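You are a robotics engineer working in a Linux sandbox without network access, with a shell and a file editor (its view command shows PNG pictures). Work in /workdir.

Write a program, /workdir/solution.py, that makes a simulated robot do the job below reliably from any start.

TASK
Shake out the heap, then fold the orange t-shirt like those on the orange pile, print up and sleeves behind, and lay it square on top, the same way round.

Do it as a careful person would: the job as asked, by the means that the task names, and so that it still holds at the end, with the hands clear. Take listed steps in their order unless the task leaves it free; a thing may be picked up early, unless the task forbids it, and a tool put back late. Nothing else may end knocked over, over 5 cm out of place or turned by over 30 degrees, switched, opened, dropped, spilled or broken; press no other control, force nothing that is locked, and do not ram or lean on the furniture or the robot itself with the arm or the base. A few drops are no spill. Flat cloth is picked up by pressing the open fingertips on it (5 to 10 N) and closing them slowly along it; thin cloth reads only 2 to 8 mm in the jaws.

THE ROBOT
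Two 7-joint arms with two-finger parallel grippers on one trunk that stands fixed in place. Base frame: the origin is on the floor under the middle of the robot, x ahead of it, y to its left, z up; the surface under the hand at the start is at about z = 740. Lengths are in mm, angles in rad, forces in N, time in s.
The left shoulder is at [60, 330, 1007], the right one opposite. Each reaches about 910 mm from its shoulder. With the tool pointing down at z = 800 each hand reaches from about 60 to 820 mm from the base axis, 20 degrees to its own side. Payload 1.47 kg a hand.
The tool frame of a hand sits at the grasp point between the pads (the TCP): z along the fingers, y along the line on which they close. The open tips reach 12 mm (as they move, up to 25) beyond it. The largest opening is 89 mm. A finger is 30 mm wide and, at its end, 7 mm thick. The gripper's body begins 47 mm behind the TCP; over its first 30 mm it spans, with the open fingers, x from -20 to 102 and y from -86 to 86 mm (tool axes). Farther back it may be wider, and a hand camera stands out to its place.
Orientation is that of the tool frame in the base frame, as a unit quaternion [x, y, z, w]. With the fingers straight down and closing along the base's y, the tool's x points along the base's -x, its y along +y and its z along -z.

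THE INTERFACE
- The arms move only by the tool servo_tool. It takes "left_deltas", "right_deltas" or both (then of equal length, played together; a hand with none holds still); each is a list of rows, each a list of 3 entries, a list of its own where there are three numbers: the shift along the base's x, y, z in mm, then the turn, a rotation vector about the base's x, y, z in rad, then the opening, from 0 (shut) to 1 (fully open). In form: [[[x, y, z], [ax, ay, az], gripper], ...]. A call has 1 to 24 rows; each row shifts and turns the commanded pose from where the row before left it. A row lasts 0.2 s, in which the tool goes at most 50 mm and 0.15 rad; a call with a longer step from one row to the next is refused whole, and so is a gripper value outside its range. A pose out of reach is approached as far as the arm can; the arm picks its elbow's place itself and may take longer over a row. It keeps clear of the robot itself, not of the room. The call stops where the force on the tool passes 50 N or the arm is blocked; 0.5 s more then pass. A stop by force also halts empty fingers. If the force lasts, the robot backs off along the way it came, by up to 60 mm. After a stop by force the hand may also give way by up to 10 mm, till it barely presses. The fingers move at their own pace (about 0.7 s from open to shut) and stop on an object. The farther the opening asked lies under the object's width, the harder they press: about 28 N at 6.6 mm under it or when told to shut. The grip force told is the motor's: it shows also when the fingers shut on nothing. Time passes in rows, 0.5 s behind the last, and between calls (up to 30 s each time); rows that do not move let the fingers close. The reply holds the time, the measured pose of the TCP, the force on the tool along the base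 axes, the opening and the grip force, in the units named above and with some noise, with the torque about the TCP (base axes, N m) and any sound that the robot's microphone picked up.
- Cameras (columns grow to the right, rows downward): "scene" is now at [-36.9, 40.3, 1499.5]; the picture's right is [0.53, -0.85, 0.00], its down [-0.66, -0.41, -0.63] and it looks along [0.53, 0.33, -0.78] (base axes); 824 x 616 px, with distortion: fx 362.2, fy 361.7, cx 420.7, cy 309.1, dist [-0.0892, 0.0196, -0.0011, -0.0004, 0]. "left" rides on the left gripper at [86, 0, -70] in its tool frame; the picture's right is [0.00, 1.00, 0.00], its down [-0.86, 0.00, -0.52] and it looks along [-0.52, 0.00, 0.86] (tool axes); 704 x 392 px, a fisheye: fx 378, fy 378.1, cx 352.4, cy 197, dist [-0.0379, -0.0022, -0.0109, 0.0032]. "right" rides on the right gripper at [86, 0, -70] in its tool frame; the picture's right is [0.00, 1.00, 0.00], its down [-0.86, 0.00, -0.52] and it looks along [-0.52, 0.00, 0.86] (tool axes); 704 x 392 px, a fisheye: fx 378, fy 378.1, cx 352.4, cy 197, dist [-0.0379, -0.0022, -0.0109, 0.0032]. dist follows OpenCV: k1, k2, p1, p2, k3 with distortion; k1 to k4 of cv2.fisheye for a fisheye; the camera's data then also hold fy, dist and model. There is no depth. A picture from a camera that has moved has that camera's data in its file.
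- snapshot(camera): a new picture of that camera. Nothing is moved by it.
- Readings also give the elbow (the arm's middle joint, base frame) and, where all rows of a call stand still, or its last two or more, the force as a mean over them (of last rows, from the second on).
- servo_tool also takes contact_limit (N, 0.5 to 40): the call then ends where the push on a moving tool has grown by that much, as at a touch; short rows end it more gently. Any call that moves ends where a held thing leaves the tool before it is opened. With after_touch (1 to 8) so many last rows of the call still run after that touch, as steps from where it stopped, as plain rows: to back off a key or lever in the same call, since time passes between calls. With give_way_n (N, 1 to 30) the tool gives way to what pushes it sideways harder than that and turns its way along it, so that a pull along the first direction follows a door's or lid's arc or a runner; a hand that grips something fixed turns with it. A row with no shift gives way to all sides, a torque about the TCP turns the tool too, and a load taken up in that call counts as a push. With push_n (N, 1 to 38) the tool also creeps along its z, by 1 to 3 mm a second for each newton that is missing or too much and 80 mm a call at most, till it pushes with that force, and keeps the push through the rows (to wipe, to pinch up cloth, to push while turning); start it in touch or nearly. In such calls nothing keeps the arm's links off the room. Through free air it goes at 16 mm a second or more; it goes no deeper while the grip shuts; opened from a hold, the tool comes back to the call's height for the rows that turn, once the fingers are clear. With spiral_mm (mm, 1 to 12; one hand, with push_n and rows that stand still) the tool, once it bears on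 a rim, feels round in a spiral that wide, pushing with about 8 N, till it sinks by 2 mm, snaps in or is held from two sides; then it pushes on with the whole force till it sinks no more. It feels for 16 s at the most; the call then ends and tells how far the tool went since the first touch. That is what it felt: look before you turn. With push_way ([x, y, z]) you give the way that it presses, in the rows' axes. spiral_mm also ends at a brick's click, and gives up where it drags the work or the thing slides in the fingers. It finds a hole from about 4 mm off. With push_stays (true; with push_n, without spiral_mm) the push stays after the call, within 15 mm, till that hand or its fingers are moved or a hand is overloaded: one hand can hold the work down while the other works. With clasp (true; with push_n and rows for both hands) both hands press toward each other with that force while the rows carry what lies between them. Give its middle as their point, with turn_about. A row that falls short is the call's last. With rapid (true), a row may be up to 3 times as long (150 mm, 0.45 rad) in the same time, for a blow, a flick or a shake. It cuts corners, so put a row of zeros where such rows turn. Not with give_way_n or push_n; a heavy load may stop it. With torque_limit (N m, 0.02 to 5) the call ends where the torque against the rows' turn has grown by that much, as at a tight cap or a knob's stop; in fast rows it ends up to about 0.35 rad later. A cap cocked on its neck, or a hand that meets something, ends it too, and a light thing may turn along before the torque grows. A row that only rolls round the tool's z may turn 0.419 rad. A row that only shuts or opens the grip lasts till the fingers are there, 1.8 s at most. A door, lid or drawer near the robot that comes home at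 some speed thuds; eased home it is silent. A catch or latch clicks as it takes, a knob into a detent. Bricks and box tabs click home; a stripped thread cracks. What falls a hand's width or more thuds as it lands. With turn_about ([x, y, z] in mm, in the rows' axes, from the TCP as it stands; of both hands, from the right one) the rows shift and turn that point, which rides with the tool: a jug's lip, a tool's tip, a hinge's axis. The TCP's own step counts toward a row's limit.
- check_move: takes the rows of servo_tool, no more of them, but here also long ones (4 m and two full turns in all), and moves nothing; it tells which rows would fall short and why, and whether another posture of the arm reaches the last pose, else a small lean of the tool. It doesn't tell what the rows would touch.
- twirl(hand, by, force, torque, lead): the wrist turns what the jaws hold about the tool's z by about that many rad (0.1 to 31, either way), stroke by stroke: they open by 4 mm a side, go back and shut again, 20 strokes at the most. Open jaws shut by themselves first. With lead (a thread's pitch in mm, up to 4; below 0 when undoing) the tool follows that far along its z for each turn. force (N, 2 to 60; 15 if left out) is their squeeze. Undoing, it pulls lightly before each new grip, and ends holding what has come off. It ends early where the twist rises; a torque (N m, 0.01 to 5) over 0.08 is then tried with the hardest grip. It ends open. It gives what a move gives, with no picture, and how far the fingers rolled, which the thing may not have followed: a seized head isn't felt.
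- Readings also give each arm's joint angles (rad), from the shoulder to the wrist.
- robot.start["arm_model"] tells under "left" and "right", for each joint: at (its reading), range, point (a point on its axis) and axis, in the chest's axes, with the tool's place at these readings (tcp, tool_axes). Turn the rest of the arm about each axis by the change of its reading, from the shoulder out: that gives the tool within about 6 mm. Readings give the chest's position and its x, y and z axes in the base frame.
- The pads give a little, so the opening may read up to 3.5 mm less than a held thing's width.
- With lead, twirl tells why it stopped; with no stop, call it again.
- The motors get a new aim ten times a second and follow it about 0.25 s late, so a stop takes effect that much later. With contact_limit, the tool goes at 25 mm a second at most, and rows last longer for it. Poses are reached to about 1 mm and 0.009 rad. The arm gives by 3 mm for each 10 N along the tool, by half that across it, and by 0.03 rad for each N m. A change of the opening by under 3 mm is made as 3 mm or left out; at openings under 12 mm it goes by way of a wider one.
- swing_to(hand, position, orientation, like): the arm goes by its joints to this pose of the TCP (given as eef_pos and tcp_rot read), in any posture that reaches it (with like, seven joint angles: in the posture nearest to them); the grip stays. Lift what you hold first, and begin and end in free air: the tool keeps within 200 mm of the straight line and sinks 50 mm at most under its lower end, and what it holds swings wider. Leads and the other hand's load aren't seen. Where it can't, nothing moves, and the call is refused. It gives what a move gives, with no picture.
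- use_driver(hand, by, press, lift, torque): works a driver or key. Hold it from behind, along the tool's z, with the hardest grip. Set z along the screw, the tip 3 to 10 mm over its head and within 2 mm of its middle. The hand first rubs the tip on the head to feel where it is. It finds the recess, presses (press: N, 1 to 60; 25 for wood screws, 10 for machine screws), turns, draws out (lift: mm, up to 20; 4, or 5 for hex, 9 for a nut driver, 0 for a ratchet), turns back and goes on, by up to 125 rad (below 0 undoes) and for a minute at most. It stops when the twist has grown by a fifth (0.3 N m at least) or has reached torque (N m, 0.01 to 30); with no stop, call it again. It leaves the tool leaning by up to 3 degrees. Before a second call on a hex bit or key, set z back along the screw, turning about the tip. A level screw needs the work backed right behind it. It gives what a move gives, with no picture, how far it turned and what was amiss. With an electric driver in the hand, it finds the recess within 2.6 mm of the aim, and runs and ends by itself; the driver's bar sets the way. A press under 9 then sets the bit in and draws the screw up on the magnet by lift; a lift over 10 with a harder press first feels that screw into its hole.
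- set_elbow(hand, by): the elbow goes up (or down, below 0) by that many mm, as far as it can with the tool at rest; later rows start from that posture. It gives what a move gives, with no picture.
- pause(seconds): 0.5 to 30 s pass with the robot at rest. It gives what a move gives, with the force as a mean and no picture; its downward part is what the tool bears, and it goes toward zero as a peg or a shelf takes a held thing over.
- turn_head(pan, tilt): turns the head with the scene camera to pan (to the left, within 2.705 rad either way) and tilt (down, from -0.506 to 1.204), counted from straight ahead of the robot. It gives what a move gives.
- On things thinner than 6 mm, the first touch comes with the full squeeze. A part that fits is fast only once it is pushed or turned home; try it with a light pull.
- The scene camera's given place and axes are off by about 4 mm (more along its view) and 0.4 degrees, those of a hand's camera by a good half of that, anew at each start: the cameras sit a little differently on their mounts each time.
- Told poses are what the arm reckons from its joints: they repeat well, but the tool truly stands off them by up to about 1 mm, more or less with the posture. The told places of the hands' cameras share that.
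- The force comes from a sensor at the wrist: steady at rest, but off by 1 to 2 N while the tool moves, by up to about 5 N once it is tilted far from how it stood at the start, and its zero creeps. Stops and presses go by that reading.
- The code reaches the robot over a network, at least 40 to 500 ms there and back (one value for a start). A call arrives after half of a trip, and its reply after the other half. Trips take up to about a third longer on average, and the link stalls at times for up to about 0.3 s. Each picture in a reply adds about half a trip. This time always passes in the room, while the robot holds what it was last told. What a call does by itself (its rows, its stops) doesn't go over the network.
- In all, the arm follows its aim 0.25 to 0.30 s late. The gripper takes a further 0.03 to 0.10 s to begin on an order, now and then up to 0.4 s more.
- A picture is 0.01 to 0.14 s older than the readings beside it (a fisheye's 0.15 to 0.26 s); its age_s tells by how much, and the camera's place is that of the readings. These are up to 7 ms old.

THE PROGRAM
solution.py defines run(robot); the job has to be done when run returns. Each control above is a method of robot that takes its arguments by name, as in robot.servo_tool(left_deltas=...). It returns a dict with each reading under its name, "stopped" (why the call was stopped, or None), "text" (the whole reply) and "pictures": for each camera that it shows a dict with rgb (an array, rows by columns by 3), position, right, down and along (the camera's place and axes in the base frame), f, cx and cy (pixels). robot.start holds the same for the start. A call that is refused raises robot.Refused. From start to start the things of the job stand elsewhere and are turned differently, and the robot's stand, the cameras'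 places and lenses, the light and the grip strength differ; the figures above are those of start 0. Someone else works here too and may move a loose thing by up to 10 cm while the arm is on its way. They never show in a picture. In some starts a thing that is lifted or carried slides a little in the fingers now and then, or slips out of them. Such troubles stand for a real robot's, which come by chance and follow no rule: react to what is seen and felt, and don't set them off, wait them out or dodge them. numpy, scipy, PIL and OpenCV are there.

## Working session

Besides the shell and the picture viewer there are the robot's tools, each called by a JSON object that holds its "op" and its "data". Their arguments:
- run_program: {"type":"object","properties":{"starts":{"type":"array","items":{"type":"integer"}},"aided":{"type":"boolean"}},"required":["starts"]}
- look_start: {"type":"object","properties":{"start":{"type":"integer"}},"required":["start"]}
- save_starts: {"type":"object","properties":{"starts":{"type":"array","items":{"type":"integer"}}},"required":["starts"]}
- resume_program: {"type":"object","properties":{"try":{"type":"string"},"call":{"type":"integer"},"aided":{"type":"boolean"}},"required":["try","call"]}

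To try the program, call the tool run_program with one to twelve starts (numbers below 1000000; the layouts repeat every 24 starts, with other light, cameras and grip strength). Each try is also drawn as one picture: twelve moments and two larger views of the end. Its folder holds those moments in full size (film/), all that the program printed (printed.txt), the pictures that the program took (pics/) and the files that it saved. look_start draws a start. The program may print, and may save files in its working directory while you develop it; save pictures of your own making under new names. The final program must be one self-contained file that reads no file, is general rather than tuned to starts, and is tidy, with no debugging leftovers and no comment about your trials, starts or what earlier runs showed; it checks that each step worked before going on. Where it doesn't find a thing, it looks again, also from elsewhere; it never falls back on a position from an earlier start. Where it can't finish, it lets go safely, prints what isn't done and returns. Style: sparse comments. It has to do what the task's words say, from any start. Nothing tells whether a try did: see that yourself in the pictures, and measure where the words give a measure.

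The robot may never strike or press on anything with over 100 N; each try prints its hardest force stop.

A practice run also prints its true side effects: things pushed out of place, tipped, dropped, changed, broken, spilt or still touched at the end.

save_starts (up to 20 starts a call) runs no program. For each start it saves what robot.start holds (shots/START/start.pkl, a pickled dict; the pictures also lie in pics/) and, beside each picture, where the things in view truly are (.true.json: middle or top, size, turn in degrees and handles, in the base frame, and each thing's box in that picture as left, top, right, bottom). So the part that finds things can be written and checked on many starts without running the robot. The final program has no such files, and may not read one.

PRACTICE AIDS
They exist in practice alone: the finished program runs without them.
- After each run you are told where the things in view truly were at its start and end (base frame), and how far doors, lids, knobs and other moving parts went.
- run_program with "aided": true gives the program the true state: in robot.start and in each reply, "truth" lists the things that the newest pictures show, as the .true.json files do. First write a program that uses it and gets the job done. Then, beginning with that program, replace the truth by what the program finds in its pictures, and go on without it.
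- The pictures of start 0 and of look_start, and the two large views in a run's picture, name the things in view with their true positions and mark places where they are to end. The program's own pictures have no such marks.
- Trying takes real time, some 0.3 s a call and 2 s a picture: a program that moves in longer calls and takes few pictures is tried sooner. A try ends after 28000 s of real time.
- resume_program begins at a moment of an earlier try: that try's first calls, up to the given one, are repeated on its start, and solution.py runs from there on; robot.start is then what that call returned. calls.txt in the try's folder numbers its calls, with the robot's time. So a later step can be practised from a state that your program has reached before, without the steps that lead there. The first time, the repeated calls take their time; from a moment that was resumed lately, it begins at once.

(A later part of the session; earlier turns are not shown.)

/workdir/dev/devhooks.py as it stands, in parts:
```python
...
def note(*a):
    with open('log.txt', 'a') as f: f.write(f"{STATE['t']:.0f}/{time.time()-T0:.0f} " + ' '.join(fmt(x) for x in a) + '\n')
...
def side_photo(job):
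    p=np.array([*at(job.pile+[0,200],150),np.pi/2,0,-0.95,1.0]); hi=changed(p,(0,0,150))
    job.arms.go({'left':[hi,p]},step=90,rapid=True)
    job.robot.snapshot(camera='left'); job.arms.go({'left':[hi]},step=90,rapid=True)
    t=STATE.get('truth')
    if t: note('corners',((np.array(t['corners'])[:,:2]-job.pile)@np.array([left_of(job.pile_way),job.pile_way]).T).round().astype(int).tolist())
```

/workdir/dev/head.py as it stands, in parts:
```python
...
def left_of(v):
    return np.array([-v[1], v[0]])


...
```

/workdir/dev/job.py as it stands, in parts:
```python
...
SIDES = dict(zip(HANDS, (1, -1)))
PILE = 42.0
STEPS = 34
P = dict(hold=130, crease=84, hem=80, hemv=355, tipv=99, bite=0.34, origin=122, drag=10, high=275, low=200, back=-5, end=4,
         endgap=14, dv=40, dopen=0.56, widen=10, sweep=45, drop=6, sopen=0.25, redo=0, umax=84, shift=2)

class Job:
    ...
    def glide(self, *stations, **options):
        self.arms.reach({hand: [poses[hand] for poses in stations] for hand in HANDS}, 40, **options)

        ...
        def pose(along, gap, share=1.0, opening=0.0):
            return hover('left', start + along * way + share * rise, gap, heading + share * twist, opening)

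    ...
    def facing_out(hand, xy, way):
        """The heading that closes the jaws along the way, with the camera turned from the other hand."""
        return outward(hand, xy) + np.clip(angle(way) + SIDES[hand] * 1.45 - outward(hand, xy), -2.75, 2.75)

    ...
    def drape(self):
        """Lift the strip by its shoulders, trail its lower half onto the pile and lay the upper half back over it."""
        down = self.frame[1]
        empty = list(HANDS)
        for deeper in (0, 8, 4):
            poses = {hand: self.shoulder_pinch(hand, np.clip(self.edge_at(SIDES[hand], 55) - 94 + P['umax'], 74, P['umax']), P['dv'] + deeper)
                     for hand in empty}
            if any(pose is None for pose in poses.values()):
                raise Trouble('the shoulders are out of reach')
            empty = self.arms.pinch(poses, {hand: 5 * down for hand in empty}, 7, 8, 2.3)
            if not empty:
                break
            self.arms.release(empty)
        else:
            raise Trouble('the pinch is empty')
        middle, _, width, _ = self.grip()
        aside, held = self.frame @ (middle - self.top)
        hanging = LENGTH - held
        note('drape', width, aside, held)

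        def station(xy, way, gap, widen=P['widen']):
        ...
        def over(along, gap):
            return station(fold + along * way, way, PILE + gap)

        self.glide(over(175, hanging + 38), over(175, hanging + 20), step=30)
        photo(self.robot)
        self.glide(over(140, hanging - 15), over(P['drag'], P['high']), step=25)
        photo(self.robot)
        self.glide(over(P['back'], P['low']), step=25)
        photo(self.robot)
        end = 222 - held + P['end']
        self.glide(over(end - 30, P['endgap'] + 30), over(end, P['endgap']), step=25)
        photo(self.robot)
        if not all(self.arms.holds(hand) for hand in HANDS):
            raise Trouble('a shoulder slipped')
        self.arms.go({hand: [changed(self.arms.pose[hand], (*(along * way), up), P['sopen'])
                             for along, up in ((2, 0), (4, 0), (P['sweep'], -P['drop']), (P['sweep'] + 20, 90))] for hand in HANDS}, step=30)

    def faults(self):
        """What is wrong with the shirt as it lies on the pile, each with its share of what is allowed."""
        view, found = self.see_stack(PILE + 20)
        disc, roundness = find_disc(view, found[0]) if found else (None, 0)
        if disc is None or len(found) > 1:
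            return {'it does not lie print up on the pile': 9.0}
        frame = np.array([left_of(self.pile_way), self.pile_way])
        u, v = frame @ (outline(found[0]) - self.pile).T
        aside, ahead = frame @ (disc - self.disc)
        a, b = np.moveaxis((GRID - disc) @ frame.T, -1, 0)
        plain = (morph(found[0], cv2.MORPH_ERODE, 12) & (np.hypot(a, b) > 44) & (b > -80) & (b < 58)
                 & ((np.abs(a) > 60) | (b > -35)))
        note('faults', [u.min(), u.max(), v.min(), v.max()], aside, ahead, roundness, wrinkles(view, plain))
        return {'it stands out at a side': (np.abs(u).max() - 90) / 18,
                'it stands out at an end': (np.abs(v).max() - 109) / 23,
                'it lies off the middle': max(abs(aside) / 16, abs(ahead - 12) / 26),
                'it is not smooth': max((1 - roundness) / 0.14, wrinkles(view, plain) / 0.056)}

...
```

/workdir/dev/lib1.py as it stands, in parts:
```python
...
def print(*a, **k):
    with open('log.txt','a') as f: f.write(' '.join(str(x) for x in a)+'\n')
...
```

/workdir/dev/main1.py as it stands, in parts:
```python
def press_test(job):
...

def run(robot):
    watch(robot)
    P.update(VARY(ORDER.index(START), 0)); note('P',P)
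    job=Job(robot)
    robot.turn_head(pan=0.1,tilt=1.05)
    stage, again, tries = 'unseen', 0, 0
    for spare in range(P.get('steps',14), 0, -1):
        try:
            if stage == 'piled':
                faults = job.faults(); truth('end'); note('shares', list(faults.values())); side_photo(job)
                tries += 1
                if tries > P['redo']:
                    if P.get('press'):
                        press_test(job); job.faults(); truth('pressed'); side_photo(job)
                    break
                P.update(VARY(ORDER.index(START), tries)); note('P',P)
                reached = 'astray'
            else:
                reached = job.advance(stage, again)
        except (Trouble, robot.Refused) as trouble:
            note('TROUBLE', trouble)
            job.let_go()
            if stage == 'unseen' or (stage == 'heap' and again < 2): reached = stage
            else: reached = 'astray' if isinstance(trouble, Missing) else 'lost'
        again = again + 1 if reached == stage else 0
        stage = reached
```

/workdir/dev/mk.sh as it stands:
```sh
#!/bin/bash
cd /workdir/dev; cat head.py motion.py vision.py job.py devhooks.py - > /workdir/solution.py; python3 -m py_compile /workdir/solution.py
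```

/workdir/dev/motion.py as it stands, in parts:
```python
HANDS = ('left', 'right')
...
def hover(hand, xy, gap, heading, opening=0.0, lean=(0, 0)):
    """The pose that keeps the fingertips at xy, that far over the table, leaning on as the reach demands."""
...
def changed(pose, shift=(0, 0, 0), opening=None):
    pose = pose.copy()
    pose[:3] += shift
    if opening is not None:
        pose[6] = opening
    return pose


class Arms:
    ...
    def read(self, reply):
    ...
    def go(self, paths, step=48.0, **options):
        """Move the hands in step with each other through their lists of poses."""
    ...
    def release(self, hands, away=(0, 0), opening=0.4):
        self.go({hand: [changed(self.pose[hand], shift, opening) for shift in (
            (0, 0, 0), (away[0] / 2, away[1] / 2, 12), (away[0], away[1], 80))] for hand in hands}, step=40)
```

```bash
cd /workdir/dev; cat > wd.py <<'E'
import sys,glob,re
for run in sys.argv[1:]:
  for d in sorted(glob.glob(f'/workdir/runs/{run}_start*'),key=lambda d:int(d.split('start')[-1])):
    L=[l for l in open(d+'/log.txt') if re.match(r'\d+/\d+ ',l)]
    C=[(float(l.split()[0]),re.findall(r'w ([\d.]+) g ([\d.]+)',l)) for l in open(d+'/calls.log') if re.match(r'[\d.]+ \d+ \|',l)]
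    for i,l in enumerate(L):
        if l.split()[1]=='drape':
            t=float(l.split('/')[0])
            f=[x for x in L[i:] if x.split()[1]=='faults'][:1]
            print(d.split('/')[-1],' | '.join(' '.join(f'{w}({float(g):.0f})' for w,g in c) for tt,c in C if t-1<tt<t+17.5 and float(c[0][0])<15)[:120], f[0].split('faults')[1].strip() if f else '')
E
python3 wd.py 015 016 017; sed -n 1,3p /workdir/runs/016_start66/calls.log; grep -A3 " short " /workdir/runs/01[4-7]_start*/log.txt | cut -c1-300
```

```text
015_start24 6.2(16) 5.9(13) | 6.2(15) 3.9(29) | 6.2(15) 3.9(28) | 6.2(16) 3.9(28) | 6.2(16) 3.9(28) [-102 87.2 -102 119] 3.78 46.5 0.931 0.0648
015_start25 6.5(16) 5.3(19) | 4.8(28) 4.8(18) | 4.8(28) 4.8(18) | 4.8(28) 4.8(18) | 4.8(28) 4.8(17) | 4.8(28) 4.8(18) [-96.6 93.1 -101 127] 2.83 43.8 0.837 0.0451
015_start26 5.3(26) 6.5(17) | 4.7(25) 5.6(15) | 4.7(25) 4.7(25) | 4.7(25) 4.7(25) | 4.7(25) 4.7(25) | 4.7(25) 4.7(25) [-101 90.6 -106 121] 5.71 27.5 0.966 0.0596
015_start27 6.0(11) 6.0(17) | 4.8(26) 4.4(26) | 4.8(26) 4.4(26) | 4.8(26) 4.4(26) | 4.8(26) 4.4(26) | 5.3(25) 4.4(26) [-99.1 93.6 -109 123] 6.92 27.2 0.949 0.031
015_start28 6.3(15) 4.5(28) | 6.0(13) 3.9(28) | 6.0(14) 3.9(28) | 6.0(13) 3.9(28) | 6.0(13) 3.9(28) | 6.3(14) 3.9(28) [-96.7 103 -116 117] 18.7 21.3 0.954 0.0564
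015_start30 6.0(11) 6.0(12) | 4.3(28) 4.3(28) | 4.0(28) 4.3(28) | 4.0(28) 4.3(28) | 4.0(28) 4.3(28) | 4.3(28) 4.3(27) [-97.1 83.8 -102 125] -3.44 32.6 0.918 0.0388
015_start35 7.2(9) 5.2(13) | 4.1(28) 4.3(28) | 4.1(28) 4.3(28) | 4.1(28) 4.3(28) | 4.1(28) 4.3(27) | 4.1(27) 4.3(28) [-103 96.3 -112 107] 5.2 12.4 0.921 0.0392
015_start36 6.8(10) 6.5(9) | 5.9(7) 4.9(21) | 5.9(8) 4.3(21) | 5.9(7) 4.3(20) | 5.9(8) 4.3(21) | 6.5(8) 4.9(21) [-88.8 97.7 -110 118] 6.92 25.6 0.928 0.0492
015_start39 4.0(28) 6.4(18) | 4.0(28) 5.3(28) | 3.5(28) 4.8(28) | 3.5(28) 4.8(27) | 3.5(28) 4.8(28) | 3.5(28) 4.8(28) 
015_start43 4.3(28) 3.2(6) | 4.1(27) 2.8(5) | 4.1(28) 2.8(5) | 4.1(28) 2.8(5) | 4.1(28) 2.8(4) | 4.1(27) 2.8(5) [-120 95.5 -117 103] 11.8 15.1 0.847 0.0525
015_start45 5.1(19) 3.6(28) | 4.8(19) 3.6(28) | 4.8(19) 3.6(28) | 4.8(19) 3.6(28) | 4.8(19) 3.6(27) [-119 103 -105 119] 15.7 34.6 0.967 0.0705
015_start46 6.8(8) 6.8(9) | 6.1(6) 4.4(28) | 6.1(5) 4.4(28) | 6.1(5) 4.4(28) | 6.1(6) 4.4(28) | 6.5(5) 4.4(28) [-99 90.9 -111 123] -0.127 27.8 0.896 0.0555
016_start48 6.5(14) 4.7(25) | 6.1(13) 4.3(25) | 6.1(13) 4.3(25) | 6.1(13) 4.3(25) | 6.1(13) 4.3(25) | 6.5(14) 4.3(25) [-100 110 -120 112] 14 16.6 0.898 0.0741
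016_start48 5.0(16) 6.8(15) | 4.3(25) 5.0(25) | 4.3(25) 4.3(25) | 4.3(25) 4.7(25) | 4.3(24) 4.7(25) | 4.3(25) 4.7(25) [-91 91.6 -114 112] 3.15 16.6 0.829 0.0798
016_start49 4.3(12) 6.9(9) | 3.6(22) 5.0(22) | 3.6(22) 5.0(21) | 3.6(22) 5.0(22) | 3.6(22) 5.0(22) | 3.6(22) 5.0(22) [-83.7 107 -105 120] 25.9 23.4 0.861 0.0368
016_start50 5.9(9) 3.8(29) | 3.8(28) 3.5(28) | 3.8(28) 3.5(28) | 3.8(28) 3.5(28) | 3.8(28) 3.5(27) [-93.3 98.9 -116 116] 11.1 14.9 0.891 0.034
016_start52 6.8(15) 4.3(28) | 6.5(14) 3.6(28) | 6.5(14) 3.6(28) | 6.5(14) 3.6(28) | 6.5(14) 3.6(28) | 6.8(14) 3.6(28) [-89.8 112 -117 124] 10.4 25.8 0.949 0.0507
016_start54 6.0(14) 6.4(14) | 4.8(29) 4.4(29) | 4.8(28) 4.4(28) | 4.8(28) 4.4(28) | 4.8(28) 4.4(28) [-96.8 83.4 -110 127] -0.854 28.5 0.847 0.0483
016_start54 6.9(12) 5.3(25) | 6.0(10) 4.4(28) | 5.3(28) 4.4(28) | 5.3(28) 4.4(28) | 5.3(28) 4.4(28) [-90.9 101 -104 117] 5 30.1 0.955 0.0252
016_start55 3.2(24) 5.2(25) | 3.2(25) 4.8(24) | 3.2(25) 4.4(25) | 3.2(25) 4.8(25) | 3.2(25) 4.8(25) | 3.2(25) 4.8(25) [-102 106 -102 124] 10.3 51.3 0.781 0.082
016_start55 6.8(11) 6.4(11) | 5.2(24) 6.0(10) | 5.2(24) 6.0(10) | 5.2(25) 6.0(10) | 5.2(25) 6.0(10) [-88 95.9 -113 103] 12.3 21.7 0.97 0.0255
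016_start59 6.8(14) 7.2(12) | 4.8(25) 6.4(9) | 4.8(25) 6.0(8) | 4.8(25) 6.0(9) | 4.8(25) 6.0(9) | 4.8(25) 6.4(9) [-92.4 95.6 -116 111] 4.81 10.4 0.939 0.0348
016_start59 6.8(13) 6.8(14) | 4.8(25) 6.0(10) | 4.8(25) 4.8(25) | 4.8(26) 4.8(25) | 4.8(25) 4.8(25) | 4.8(25) 4.8(25) [-94.2 101 -113 116] 12.7 21.9 0.854 0.038
016_start60 6.3(13) 4.5(28) | 5.9(11) 3.8(28) | 5.9(11) 3.8(28) | 5.9(11) 3.8(27) | 5.9(11) 3.8(28) | 6.3(12) 3.8(28) [-89.1 103 -101 134] 8.35 42.6 0.941 0.0444
016_start60 6.6(15) 5.9(13) | 5.9(13) 4.5(28) | 5.2(28) 4.5(28) | 5.2(28) 4.5(28) | 5.2(28) 4.5(28) | 5.2(29) 4.5(28) [-90.8 98.2 -103 127] 8.91 31.8 0.966 0.0325
016_start61 3.7(4) 6.0(13) | 3.2(3) 4.8(23) | 3.2(3) 4.8(24) | 3.2(3) 4.8(24) | 3.2(2) 4.8(24) | 3.2(3) 5.3(24) [-84.8 111 -103 113] 7.68 18.2 0.909 0.0625
016_start61 6.0(12) 6.4(13) | 4.8(24) 4.8(24) | 4.8(24) 4.8(24) | 4.8(24) 4.8(24) | 4.8(24) 4.8(24) | 4.8(24) 4.8(24) [-84.3 103 -116 120] 8.46 22.1 0.967 0.042
016_start63 6.5(9) 6.1(10) | 4.0(25) 4.0(25) | 4.0(25) 4.0(25) | 4.0(25) 4.0(25) | 4.0(25) 4.0(25) | 4.0(24) 4.0(25) [-102 103 -121 103] 2.69 5.96 0.959 0.0279
016_start66 6.4(12) 6.1(17) | 5.2(28) 4.9(28) | 5.2(28) 4.9(28) | 5.2(28) 4.9(28) | 5.2(28) 4.9(28) | 5.2(28) 4.9(28) [-88.4 102 -112 121] 7.5 20.5 0.927 0.0243
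016_start66 4.1(28) 3.5(28) | 3.5(28) 3.5(27) | 3.5(28) 3.2(28) | 3.5(28) 3.5(28) | 3.5(28) 3.5(28) | 3.5(28) 3.5(28) [-92.3 102 -117 103] 6.7 4 0.83 0.0519
016_start67 4.9(27) 4.3(27) | 4.3(27) 4.3(27) | 4.3(27) 4.3(27) | 4.3(26) 4.3(27) | 4.3(27) 4.3(27) | 4.3(27) 4.3(27) [-130 97.9 -117 120] 0.262 24.3 0.917 0.0366
016_start67 6.5(7) 5.7(14) | 5.1(4) 4.3(27) | 5.1(4) 4.1(27) | 5.1(4) 4.1(27) | 5.1(4) 4.1(26) | 5.7(4) 4.3(27) [-107 102 -118 115] 9.96 13.9 0.951 0.0345
017_start72 5.6(8) 4.9(6) | 2.4(28) 3.8(4) | 2.4(28) 3.8(4) | 2.4(28) 3.8(4) | 2.4(28) 4.5(4) [-85.9 98.8 -109 101] 6.92 5.07 0.98 0.0512
017_start73 6.8(9) 2.8(9) | 3.2(28) 2.8(8) | 3.2(29) 2.8(8) | 3.2(28) 2.8(9) | 3.2(28) 2.8(8) [-95 100 -102 102] 3.41 -9.16 0.797 0.0354
017_start76 6.9(16) 5.9(15) | 6.3(14) 4.3(28) | 6.3(15) 4.3(28) | 6.3(14) 4.3(28) | 6.3(14) 4.3(28) | 6.3(16) 4.3(28) [-83.7 83.3 -111 117] 8.55 21.2 0.966 0.0412
017_start78 5.5(9) 5.5(9) | 4.0(28) 3.6(28) | 3.6(28) 3.6(27) | 3.6(28) 3.6(28) | 3.6(28) 3.6(28) [-91.3 105 -103 115] 9.92 16.4 0.948 0.0331
017_start79 3.0(4) 4.2(26) | 1.5(26) 3.4(26) | 1.5(26) 3.4(26) | 1.5(26) 3.4(26) | 1.5(26) 4.2(26) [-94.5 91.9 -102 111] -7.44 3.86 0.987 0.031
017_start80 7.5(10) 6.3(10) | 7.2(8) 4.8(24) | 7.2(8) 4.8(24) | 7.2(7) 4.8(24) | 7.2(8) 4.8(24) | 7.5(9) 5.1(24) [-92.9 99.2 -103 119] 10.1 42 0.84 0.0715
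017_start81 8.4(20) 6.7(17) | 7.5(19) 6.1(15) | 7.5(18) 6.1(15) | 7.5(18) 6.1(15) | 8.1(19) 6.1(15) [-92.8 112 -102 126] 32 -0.148 0.94 0.0623
017_start83 3.2(9) 4.0(14) | 3.2(8) 3.5(28) | 3.2(8) 3.5(28) | 3.2(8) 3.5(28) | 3.2(8) 3.5(28) [-101 99.8 -102 115] -1.75 2.85 0.949 0.0495
017_start86 5.2(3) 6.8(10) | 2.3(28) 6.5(9) | 2.3(28) 6.5(9) | 2.3(28) 6.5(10) | 2.3(27) 6.5(10) [-95.5 105 -102 127] -1.75 29.3 0.883 0.0573
017_start91 6.3(18) 5.2(28) | 5.9(17) 4.8(28) | 5.9(17) 4.4(28) | 5.9(17) 4.4(28) | 5.9(17) 4.4(28) | 6.3(18) 4.4(28) [-117 102 -106 131] 12.2 46.6 0.801 0.0523
0.0 0 | l [ 284  440 1082] q [-0.9, -0.8, 0.3, 2.3, 0.2, 1.6, 2.4] F [0.0, 0.0, 0.0] w 88.7 g 0.1 | r [ 463    6 1035] q [0.5, 0.2, 0.2, 1.7, -0.0, 1.3, -2.4] F [0.0, 0.0, 0.0] w 88.7 g 0.1 
4.3 5 | l [ 434  379 1195] q [0.1, -0.7, -0.2, 2.2, -0.1, 1.1, -0.1] F [0.0, -0.4, -0.2] w 88.7 g 0.1 | r [ 470 -171 1050] q [0.3, -0.1, 0.1, 2.0, 0.0, 1.3, -0.5] F [-0.1, 0.0, 0.2] w 39.7 g 0.0 
5.9 10 | l [ 396  380 1218] q [0.1, -0.5, -0.2, 1.8, -0.1, 1.7, -0.1] F [-1.1, -0.1, 0.2] w 88.7 g 0.0 | r [ 470 -169 1050] q [0.3, -0.1, 0.1, 1.9, 0.0, 1.3, -0.5] F [-0.1, -0.1, 0.2] w 39.7 g 0.0 
/workdir/runs/016_start50/log.txt:334/2518 short 228 time: 333.5
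/workdir/runs/016_start50/log.txt-left_eef_pos: [407.8, 705.8, 939.4]
/workdir/runs/016_start50/log.txt-left_tcp_rot: [0.984, -0.177, 0.0, 0.005]
/workdir/runs/016_start50/log.txt-left_wrist_force: [-0.5, -0.2, -0.5]
```

```bash
cd /workdir/dev; cp job.py job_old5.py; python3 - <<'E'
s=open('job.py').read()
s=s.replace("""P = dict(hold=130, crease=84, hem=80, hemv=355, tipv=99, bite=0.34, origin=122, drag=10, high=275, low=200, back=-5, end=4,
         endgap=14, dv=40, dopen=0.56, widen=10, sweep=45, drop=6, sopen=0.25, redo=0, umax=84, shift=2)""",
"""P = dict(hold=130, crease=84, hem=87, hemv=355, tipv=102, bite=0.34, origin=122, drag=10, high=275, low=170, back=-15, end=4,
         endgap=14, dv=47, dopen=0.56, widen=14, sweep=45, drop=6, sopen=0.25, redo=0, umax=84, shift=-2, thin=5.0, mid=None)""")
s=s.replace("""        for deeper in (0, 8, 4):
""","""        for deeper, least in ((0, P['thin']), (4, 2.3), (10, 2.3)):
""")
s=s.replace("7, 8, 2.3)\n            if not empty:\n                break\n            self.arms.release(empty)","7, 8, least)\n            if not empty:\n                break\n            self.arms.release(empty, opening=P['dopen'])")
s=s.replace("""        self.glide(over(end - 30, P['endgap'] + 30), over(end, P['endgap']), step=25)
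""","""        self.glide(*([over(*P['mid'])] if P['mid'] else []), over(end - 30, P['endgap'] + 30), over(end, P['endgap']), step=25)
""")
s=s.replace("""    def faults(self):""","""    def pat(self):
        \"\"\"Press the folded shirt down lightly, along both its sides.\"\"\"
        way = self.pile_way
        for along in (70, 0, -70):
            spots = {hand: self.pile + along * way + side * 62 * left_of(way) for hand, side in SIDES.items()}
            poses = {hand: hover(hand, spot, PILE + 60, self.facing_out(hand, spot, way), 0.6, -0.3 * SIDES[hand] * left_of(way))
                     for hand, spot in spots.items()}
            self.arms.go(poses)
            self.arms.go({hand: changed(pose, (0, 0, -60)) for hand, pose in poses.items()}, contact_limit=6)
            note('pressed', [self.arms.pose[h][2] - poses[h][2] + 60 for h in HANDS])
            self.arms.go(poses)
        self.arms.go({hand: changed(pose, (0, 0, 150)) for hand, pose in poses.items()}, step=90, rapid=True)

    def faults(self):""")
open('job.py','w').write(s)
E
cat > vary.py <<'E'
ORDER=[124,129,139,120,127,132,133,128,122,126,131,140]
def VARY(k, t):
    d=dict(redo=0,steps=11,press=1)
    d['low']=(180,165,150)[k%3]; d['back']=(-22,-10)[(k//3)%2]
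    d['mid']=(None,(75,125))[(k//6+k)%2]
    return d
E
python3 - <<'E'
s=open('/workdir/dev/main1.py').read()
i=s.index('def run(robot)')
s='''

def raise_to_pat(job):
    way=job.pile_way
    spots = {hand: job.pile + 70 * way + side * 62 * left_of(way) for hand, side in SIDES.items()}
    job.arms.go({hand: hover(hand, spot, PILE + 210, job.facing_out(hand, spot, way), 0.6, -0.3 * SIDES[hand] * left_of(way)) for hand, spot in spots.items()}, step=90, rapid=True)


'''+s[i:].replace('press_test(job);','raise_to_pat(job); job.pat();').replace("note('shares', list(faults.values())); side_photo(job)","note('shares', list(faults.values()))")
open('/workdir/dev/main1.py','w').write(s)
E
cat vary.py main1.py | ./mk.sh; python3 fake.py 014_start8 128 | cut -c1-200 | tail -22
```

```text
115/5 pile [394.9  -78.63] [180 219] -5.16
118/5 contact [[[0. 0. 0.] [0. 0. 0.] 8] [[0. 0. 0.] [0. 0. 0.] 8]]
121/5 pinch [[3 0 8] [3 0 8]]
123/5 contact [[[0. 0. 0.] [0. 0. 0.] 8] [[0. 0. 0.] [0. 0. 0.] 8]]
126/5 pinch [[3 0 8] [3 0 8]]
126/5 drape 142 -6.27e-15 54.4
139/5 truth photo [[0 0 0] [0 0 0] [0 0 0] [0 0 0]] [0 0 0] 0 0
142/5 truth photo [[0 0 0] [0 0 0] [0 0 0] [0 0 0]] [0 0 0] 0 0
144/5 truth photo [[0 0 0] [0 0 0] [0 0 0] [0 0 0]] [0 0 0] 0 0
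149/5 truth photo [[0 0 0] [0 0 0] [0 0 0] [0 0 0]] [0 0 0] 0 0
155/5 view 11
155/5 faults [-91.6 101 -104 130] 6.72 36.6 0.973 0.038
155/5 truth end [[0 0 0] [0 0 0] [0 0 0] [0 0 0]] [0 0 0] 0 0
155/5 shares [0.587 0.929 0.948 0.678]
161/5 pressed [0 0]
163/5 pressed [0 0]
165/5 pressed [0 0]
171/5 view 12
171/5 faults [-91.6 101 -104 130] 6.72 36.6 0.973 0.038
171/5 truth pressed [[0 0 0] [0 0 0] [0 0 0] [0 0 0]] [0 0 0] 0 0
173/5 corners [[43 -400] [43 -400] [43 -400] [43 -400]]
```

{"op": "run_program", "data": {"starts": [124,129,139,120,127,132,133,128,122,126,131,140], "aided": true}}

```text
start 124: the program ran to its end; ended at 235 s after 122 calls; force stops 0; side effects: none; picture: runs/019_start124/film.png
truly, at the start (base frame, mm): orange t-shirt middle [419.0, 434.0, 772.0], its own corners (two of the hem, then the upper outer ends) [[422.0, 372.0, 742.0], [421.0, 421.0, 741.0], [515.0, 466.0, 741.0], [348.0, 387.0, 741.0]], the middle of its top edge [440.0, 523.0, 744.0], 20% lying open; folded orange t-shirt middle [326.0, 1.0, 771.0], turned -89.0 degrees; folded orange t-shirt middle [336.0, 4.0, 750.0], turned -92.0 degrees; card tray middle [600.0, 26.0, 762.0], turned -90.0 degrees; preamp leaflet middle [824.0, 180.0, 873.0], turned -90.0 degrees; earplug case middle [380.0, -245.0, 749.0], turned -2.0 degrees
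truly, at the end (base frame, mm): orange t-shirt middle [314.0, -7.0, 793.0], its own corners (two of the hem, then the upper outer ends) [[386.0, 23.0, 790.0], [390.0, -47.0, 788.0], [356.0, 10.0, 786.0], [363.0, -37.0, 794.0]], the middle of its top edge [428.0, -16.0, 783.0], 30% lying open; folded orange t-shirt middle [326.0, 1.0, 771.0], turned -89.0 degrees; folded orange t-shirt middle [336.0, 4.0, 750.0], turned -92.0 degrees; card tray middle [600.0, 26.0, 762.0], turned -90.0 degrees
truly, parts that move: blue box inner wall turns from 90 (shut) to 0 (open) degrees: -0 at the start, -0 to -0 on the way, -0 at the end; blue box wall top turns from 90 (shut) to 0 (open) degrees: -0 at the start, -0 to -0 on the way, -0 at the end; blue box front wall turns from 90 (shut) to 0 (open) degrees: -0 at the start, -0 to -0 on the way, -0 at the end

start 129: the program ran to its end; ended at 244 s after 122 calls; force stops 0; side effects: none; picture: runs/019_start129/film.png
truly, at the start (base frame, mm): orange t-shirt middle [419.0, 384.0, 772.0], its own corners (two of the hem, then the upper outer ends) [[422.0, 322.0, 742.0], [421.0, 371.0, 741.0], [515.0, 416.0, 741.0], [348.0, 337.0, 741.0]], the middle of its top edge [440.0, 473.0, 744.0], 20% lying open; folded orange t-shirt middle [335.0, -21.0, 771.0], turned -88.0 degrees; folded orange t-shirt middle [345.0, -17.0, 750.0], turned -91.0 degrees; card tray middle [605.0, -39.0, 762.0], turned -88.0 degrees; preamp leaflet middle [824.0, 130.0, 873.0], turned -90.0 degrees
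truly, at the end (base frame, mm): orange t-shirt middle [330.0, -24.0, 793.0], its own corners (two of the hem, then the upper outer ends) [[410.0, -10.0, 792.0], [414.0, -49.0, 791.0], [361.0, -8.0, 790.0], [384.0, -60.0, 795.0]], the middle of its top edge [436.0, -20.0, 784.0], 27% lying open; folded orange t-shirt middle [335.0, -21.0, 771.0], turned -88.0 degrees; folded orange t-shirt middle [345.0, -17.0, 750.0], turned -91.0 degrees
truly, parts that move: blue box inner wall turns from 90 (shut) to 0 (open) degrees: -0 at the start, -0 to -0 on the way, -0 at the end; blue box wall top turns from 90 (shut) to 0 (open) degrees: -0 at the start, -0 to -0 on the way, -0 at the end

start 139: the program ran to its end; ended at 234 s after 122 calls; force stops 0; side effects: none; picture: runs/019_start139/film.png
truly, at the start (base frame, mm): orange t-shirt middle [469.0, 434.0, 772.0], its own corners (two of the hem, then the upper outer ends) [[472.0, 372.0, 742.0], [471.0, 421.0, 741.0], [565.0, 466.0, 741.0], [398.0, 387.0, 741.0]], the middle of its top edge [490.0, 523.0, 744.0], 20% lying open; folded orange t-shirt middle [396.0, 114.0, 771.0], turned -95.0 degrees; folded orange t-shirt middle [406.0, 111.0, 750.0], turned -98.0 degrees; card tray middle [665.0, 5.0, 762.0], turned -90.0 degrees; earplug case middle [430.0, -245.0, 749.0], turned -2.0 degrees
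truly, at the end (base frame, mm): orange t-shirt middle [382.0, 105.0, 790.0], its own corners (two of the hem, then the upper outer ends) [[460.0, 125.0, 788.0], [435.0, -2.0, 742.0], [374.0, 124.0, 793.0], [422.0, 70.0, 794.0]], the middle of its top edge [500.0, 85.0, 783.0], 32% lying open; folded orange t-shirt middle [396.0, 114.0, 771.0], turned -95.0 degrees; folded orange t-shirt middle [406.0, 111.0, 750.0], turned -98.0 degrees
truly, parts that move: blue box inner wall turns from 90 (shut) to 0 (open) degrees: -0 at the start, -0 to -0 on the way, -0 at the end; blue box wall top turns from 90 (shut) to 0 (open) degrees: -0 at the start, -0 to -0 on the way, -0 at the end

start 120: the program ran to its end; ended at 279 s after 144 calls; force stops 0; side effects: none; picture: runs/019_start120/film.png
truly, at the start (base frame, mm): orange t-shirt middle [441.0, 376.0, 772.0], its own corners (two of the hem, then the upper outer ends) [[438.0, 438.0, 742.0], [438.0, 389.0, 741.0], [345.0, 344.0, 741.0], [512.0, 424.0, 741.0]], the middle of its top edge [420.0, 288.0, 744.0], 20% lying open; folded orange t-shirt middle [353.0, 34.0, 771.0], turned -83.0 degrees; folded orange t-shirt middle [365.0, 43.0, 750.0], turned -85.0 degrees; card tray middle [615.0, -45.0, 762.0], turned -90.0 degrees
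truly, at the end (base frame, mm): orange t-shirt middle [346.0, 29.0, 792.0], its own corners (two of the hem, then the upper outer ends) [[398.0, 54.0, 793.0], [410.0, -17.0, 789.0], [381.0, 45.0, 788.0], [407.0, 6.0, 792.0]], the middle of its top edge [472.0, 38.0, 780.0], 31% lying open; folded orange t-shirt middle [353.0, 34.0, 771.0], turned -83.0 degrees; folded orange t-shirt middle [365.0, 43.0, 750.0], turned -85.0 degrees

start 127: the program ran to its end; ended at 244 s after 122 calls; force stops 0; side effects: none; picture: runs/019_start127/film.png
truly, at the start (base frame, mm): orange t-shirt middle [469.0, 434.0, 772.0], its own corners (two of the hem, then the upper outer ends) [[472.0, 372.0, 742.0], [471.0, 421.0, 741.0], [565.0, 466.0, 741.0], [398.0, 387.0, 741.0]], the middle of its top edge [490.0, 523.0, 744.0], 20% lying open; folded orange t-shirt middle [404.0, 36.0, 771.0], turned -96.0 degrees; folded orange t-shirt middle [413.0, 34.0, 750.0], turned -98.0 degrees; card tray middle [665.0, 5.0, 762.0], turned -90.0 degrees; earplug case middle [430.0, -245.0, 749.0], turned -2.0 degrees
truly, at the end (base frame, mm): orange t-shirt middle [399.0, 34.0, 788.0], its own corners (two of the hem, then the upper outer ends) [[462.0, 61.0, 789.0], [433.0, -83.0, 742.0], [418.0, 35.0, 786.0], [447.0, -5.0, 792.0]], the middle of its top edge [520.0, 12.0, 772.0], 36% lying open; folded orange t-shirt middle [404.0, 36.0, 771.0], turned -96.0 degrees; folded orange t-shirt middle [413.0, 34.0, 750.0], turned -98.0 degrees
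truly, parts that move: blue box inner wall turns from 90 (shut) to 0 (open) degrees: -0 at the start, -0 to -0 on the way, -0 at the end; blue box wall top turns from 90 (shut) to 0 (open) degrees: -0 at the start, -0 to -0 on the way, -0 at the end

start 132: the program ran to its end; ended at 264 s after 143 calls; force stops 0; side effects: none; picture: runs/019_start132/film.png
truly, at the start (base frame, mm): orange t-shirt middle [541.0, 376.0, 772.0], its own corners (two of the hem, then the upper outer ends) [[538.0, 438.0, 742.0], [538.0, 389.0, 741.0], [445.0, 344.0, 741.0], [612.0, 424.0, 741.0]], the middle of its top edge [520.0, 288.0, 744.0], 20% lying open; folded orange t-shirt middle [432.0, -91.0, 771.0], turned -91.0 degrees; folded orange t-shirt middle [442.0, -89.0, 750.0], turned -94.0 degrees
truly, at the end (base frame, mm): orange t-shirt middle [425.0, -96.0, 793.0], its own corners (two of the hem, then the upper outer ends) [[486.0, -99.0, 789.0], [496.0, -128.0, 787.0], [454.0, -71.0, 791.0], [482.0, -114.0, 796.0]], the middle of its top edge [543.0, -92.0, 783.0], 31% lying open; folded orange t-shirt middle [432.0, -91.0, 771.0], turned -91.0 degrees; folded orange t-shirt middle [442.0, -89.0, 750.0], turned -94.0 degrees; card tray middle [702.0, -78.0, 762.0], turned -89.0 degrees
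truly, parts that move: blue box inner wall turns from 90 (shut) to 0 (open) degrees: -0 at the start, -0 to -0 on the way, -0 at the end; blue box wall top turns from 90 (shut) to 0 (open) degrees: -0 at the start, -0 to -0 on the way, -0 at the end; blue box front wall turns from 90 (shut) to 0 (open) degrees: -0 at the start, -0 to -0 on the way, -0 at the end; blue box right front ear turns from 90 (shut) to 0 (open) degrees: -0 at the start, -0 to -0 on the way, -0 at the end; blue box left front ear turns from 90 (shut) to 0 (open) degrees: -0 at the start, -0 to -0 on the way, -0 at the end

start 133: the program ran to its end; ended at 226 s after 126 calls; force stops 0; side effects: none; picture: runs/019_start133/film.png
truly, at the start (base frame, mm): orange t-shirt middle [469.0, 334.0, 772.0], its own corners (two of the hem, then the upper outer ends) [[472.0, 272.0, 742.0], [471.0, 321.0, 741.0], [565.0, 366.0, 741.0], [398.0, 287.0, 741.0]], the middle of its top edge [490.0, 423.0, 744.0], 20% lying open; folded orange t-shirt middle [392.0, -78.0, 771.0], turned -84.0 degrees; folded orange t-shirt middle [404.0, -69.0, 750.0], turned -86.0 degrees
truly, at the end (base frame, mm): orange t-shirt middle [389.0, -86.0, 793.0], its own corners (two of the hem, then the upper outer ends) [[457.0, -59.0, 791.0], [464.0, -113.0, 790.0], [432.0, -45.0, 791.0], [440.0, -126.0, 796.0]], the middle of its top edge [505.0, -71.0, 783.0], 29% lying open; folded orange t-shirt middle [392.0, -78.0, 771.0], turned -84.0 degrees; folded orange t-shirt middle [404.0, -69.0, 750.0], turned -86.0 degrees
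truly, parts that move: blue box inner wall turns from 90 (shut) to 0 (open) degrees: -0 at the start, -0 to -0 on the way, -0 at the end; blue box wall top turns from 90 (shut) to 0 (open) degrees: -0 at the start, -0 to -0 on the way, -0 at the end

start 128: the program ran to its end; ended at 259 s after 126 calls; force stops 0; side effects: none; picture: runs/019_start128/film.png
truly, at the start (base frame, mm): orange t-shirt middle [469.0, 334.0, 772.0], its own corners (two of the hem, then the upper outer ends) [[472.0, 272.0, 742.0], [471.0, 321.0, 741.0], [565.0, 366.0, 741.0], [398.0, 287.0, 741.0]], the middle of its top edge [490.0, 423.0, 744.0], 20% lying open; folded orange t-shirt middle [391.0, -80.0, 771.0], turned -95.0 degrees; folded orange t-shirt middle [401.0, -81.0, 750.0], turned -98.0 degrees
truly, at the end (base frame, mm): orange t-shirt middle [383.0, -73.0, 793.0], its own corners (two of the hem, then the upper outer ends) [[444.0, -66.0, 791.0], [467.0, -108.0, 787.0], [411.0, -59.0, 792.0], [435.0, -115.0, 796.0]], the middle of its top edge [494.0, -101.0, 783.0], 29% lying open; folded orange t-shirt middle [391.0, -80.0, 771.0], turned -95.0 degrees; folded orange t-shirt middle [401.0, -81.0, 750.0], turned -98.0 degrees
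truly, parts that move: blue box inner wall turns from 90 (shut) to 0 (open) degrees: -0 at the start, -0 to -0 on the way, -0 at the end; blue box wall top turns from 90 (shut) to 0 (open) degrees: -0 at the start, -0 to -0 on the way, -0 at the end

start 122: the program ran to its end; ended at 216 s after 122 calls; force stops 0; side effects: none; picture: runs/019_start122/film.png
truly, at the start (base frame, mm): orange t-shirt middle [469.0, 434.0, 772.0], its own corners (two of the hem, then the upper outer ends) [[472.0, 372.0, 742.0], [472.0, 421.0, 741.0], [565.0, 466.0, 741.0], [398.0, 386.0, 741.0]], the middle of its top edge [490.0, 522.0, 744.0], 20% lying open; folded orange t-shirt middle [387.0, 42.0, 771.0], turned -88.0 degrees; folded orange t-shirt middle [398.0, 47.0, 750.0], turned -90.0 degrees; card tray middle [660.0, 10.0, 762.0], turned -88.0 degrees; earplug case middle [430.0, -245.0, 749.0], turned -2.0 degrees
truly, at the end (base frame, mm): orange t-shirt middle [380.0, 32.0, 790.0], its own corners (two of the hem, then the upper outer ends) [[446.0, 45.0, 791.0], [418.0, -95.0, 741.0], [410.0, 50.0, 789.0], [434.0, 18.0, 798.0]], the middle of its top edge [504.0, 41.0, 780.0], 33% lying open; folded orange t-shirt middle [387.0, 42.0, 771.0], turned -88.0 degrees; folded orange t-shirt middle [398.0, 47.0, 750.0], turned -90.0 degrees
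truly, parts that move: blue box inner wall turns from 90 (shut) to 0 (open) degrees: -0 at the start, -0 to -0 on the way, -0 at the end; blue box wall top turns from 90 (shut) to 0 (open) degrees: -0 at the start, -0 to -0 on the way, -0 at the end

start 126: the program ran to its end; ended at 203 s after 106 calls; force stops 0; side effects: none; picture: runs/019_start126/film.png
truly, at the start (base frame, mm): orange t-shirt middle [519.0, 434.0, 772.0], its own corners (two of the hem, then the upper outer ends) [[522.0, 372.0, 742.0], [522.0, 421.0, 741.0], [615.0, 466.0, 741.0], [448.0, 386.0, 741.0]], the middle of its top edge [540.0, 522.0, 744.0], 20% lying open; folded orange t-shirt middle [442.0, 63.0, 771.0], turned -82.0 degrees; folded orange t-shirt middle [454.0, 73.0, 750.0], turned -85.0 degrees
truly, at the end (base frame, mm): orange t-shirt middle [474.0, 435.0, 753.0], its own corners (two of the hem, then the upper outer ends) [[561.0, 343.0, 762.0], [472.0, 285.0, 757.0], [397.0, 241.0, 753.0], [505.0, 689.0, 756.0]], the middle of its top edge [366.0, 487.0, 742.0], 50% lying open; earplug case middle [480.0, -245.0, 749.0], turned -2.0 degrees; guitar tuner middle [597.0, -335.0, 748.0], turned -93.0 degrees; pick tin middle [518.0, -340.0, 749.0], turned -85.0 degrees; valve carton middle [440.0, -335.0, 752.0], turned -94.0 degrees; card tray middle [712.0, -8.0, 762.0], turned -89.0 degrees; folded orange t-shirt middle [442.0, 63.0, 771.0], turned -82.0 degrees; harmonica middle [365.0, -325.0, 749.0], turned -87.0 degrees; folded orange t-shirt middle [454.0, 73.0, 750.0], turned -85.0 degrees; microphone leaflet middle [924.0, 620.0, 873.0], turned -90.0 degrees; blue box inner wall middle [490.0, -451.0, 741.0], turned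 to -0.0 degrees (shut 90.0, open 0.0); blue box wall top middle [490.0, -480.0, 741.0], turned to -0.0 degrees (shut 90.0, open 0.0)
truly, parts that move: blue box inner wall turns from 90 (shut) to 0 (open) degrees: -0 at the start, -0 to -0 on the way, -0 at the end; blue box wall top turns from 90 (shut) to 0 (open) degrees: -0 at the start, -0 to -0 on the way, -0 at the end; blue box left front ear turns from 90 (shut) to 0 (open) degrees: -0 at the start, -0 to -0 on the way, -0 at the end

start 131: the program ran to its end; ended at 257 s after 122 calls; force stops 0; side effects: none; picture: runs/019_start131/film.png
truly, at the start (base frame, mm): orange t-shirt middle [419.0, 434.0, 772.0], its own corners (two of the hem, then the upper outer ends) [[422.0, 372.0, 742.0], [422.0, 421.0, 741.0], [515.0, 466.0, 741.0], [348.0, 386.0, 741.0]], the middle of its top edge [440.0, 522.0, 744.0], 20% lying open; folded orange t-shirt middle [355.0, 47.0, 771.0], turned -88.0 degrees; folded orange t-shirt middle [365.0, 52.0, 750.0], turned -91.0 degrees; card tray middle [615.0, 5.0, 762.0], turned -90.0 degrees
truly, at the end (base frame, mm): orange t-shirt middle [346.0, 45.0, 793.0], its own corners (two of the hem, then the upper outer ends) [[408.0, 45.0, 790.0], [423.0, -24.0, 789.0], [383.0, 76.0, 791.0], [397.0, 17.0, 792.0]], the middle of its top edge [458.0, 43.0, 783.0], 30% lying open; folded orange t-shirt middle [355.0, 47.0, 771.0], turned -88.0 degrees; folded orange t-shirt middle [365.0, 52.0, 750.0], turned -91.0 degrees
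truly, parts that move: blue box inner wall turns from 90 (shut) to 0 (open) degrees: -0 at the start, -0 to -0 on the way, -0 at the end; blue box wall top turns from 90 (shut) to 0 (open) degrees: -0 at the start, -0 to -0 on the way, -0 at the end

start 140: the program ran to its end; ended at 327 s after 147 calls; force stops 0; side effects: none; picture: runs/019_start140/film.png
truly, at the start (base frame, mm): orange t-shirt middle [441.0, 376.0, 772.0], its own corners (two of the hem, then the upper outer ends) [[438.0, 438.0, 742.0], [438.0, 389.0, 741.0], [345.0, 344.0, 741.0], [512.0, 424.0, 741.0]], the middle of its top edge [420.0, 288.0, 744.0], 20% lying open; folded orange t-shirt middle [354.0, 38.0, 771.0], turned -80.0 degrees; folded orange t-shirt middle [365.0, 50.0, 750.0], turned -82.0 degrees; card tray middle [615.0, -45.0, 762.0], turned -90.0 degrees
truly, at the end (base frame, mm): orange t-shirt middle [344.0, 42.0, 794.0], its own corners (two of the hem, then the upper outer ends) [[397.0, 68.0, 789.0], [433.0, 30.0, 790.0], [355.0, 40.0, 793.0], [382.0, 32.0, 798.0]], the middle of its top edge [453.0, 50.0, 783.0], 28% lying open; folded orange t-shirt middle [355.0, 38.0, 771.0], turned -80.0 degrees; folded orange t-shirt middle [365.0, 50.0, 750.0], turned -82.0 degrees
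```

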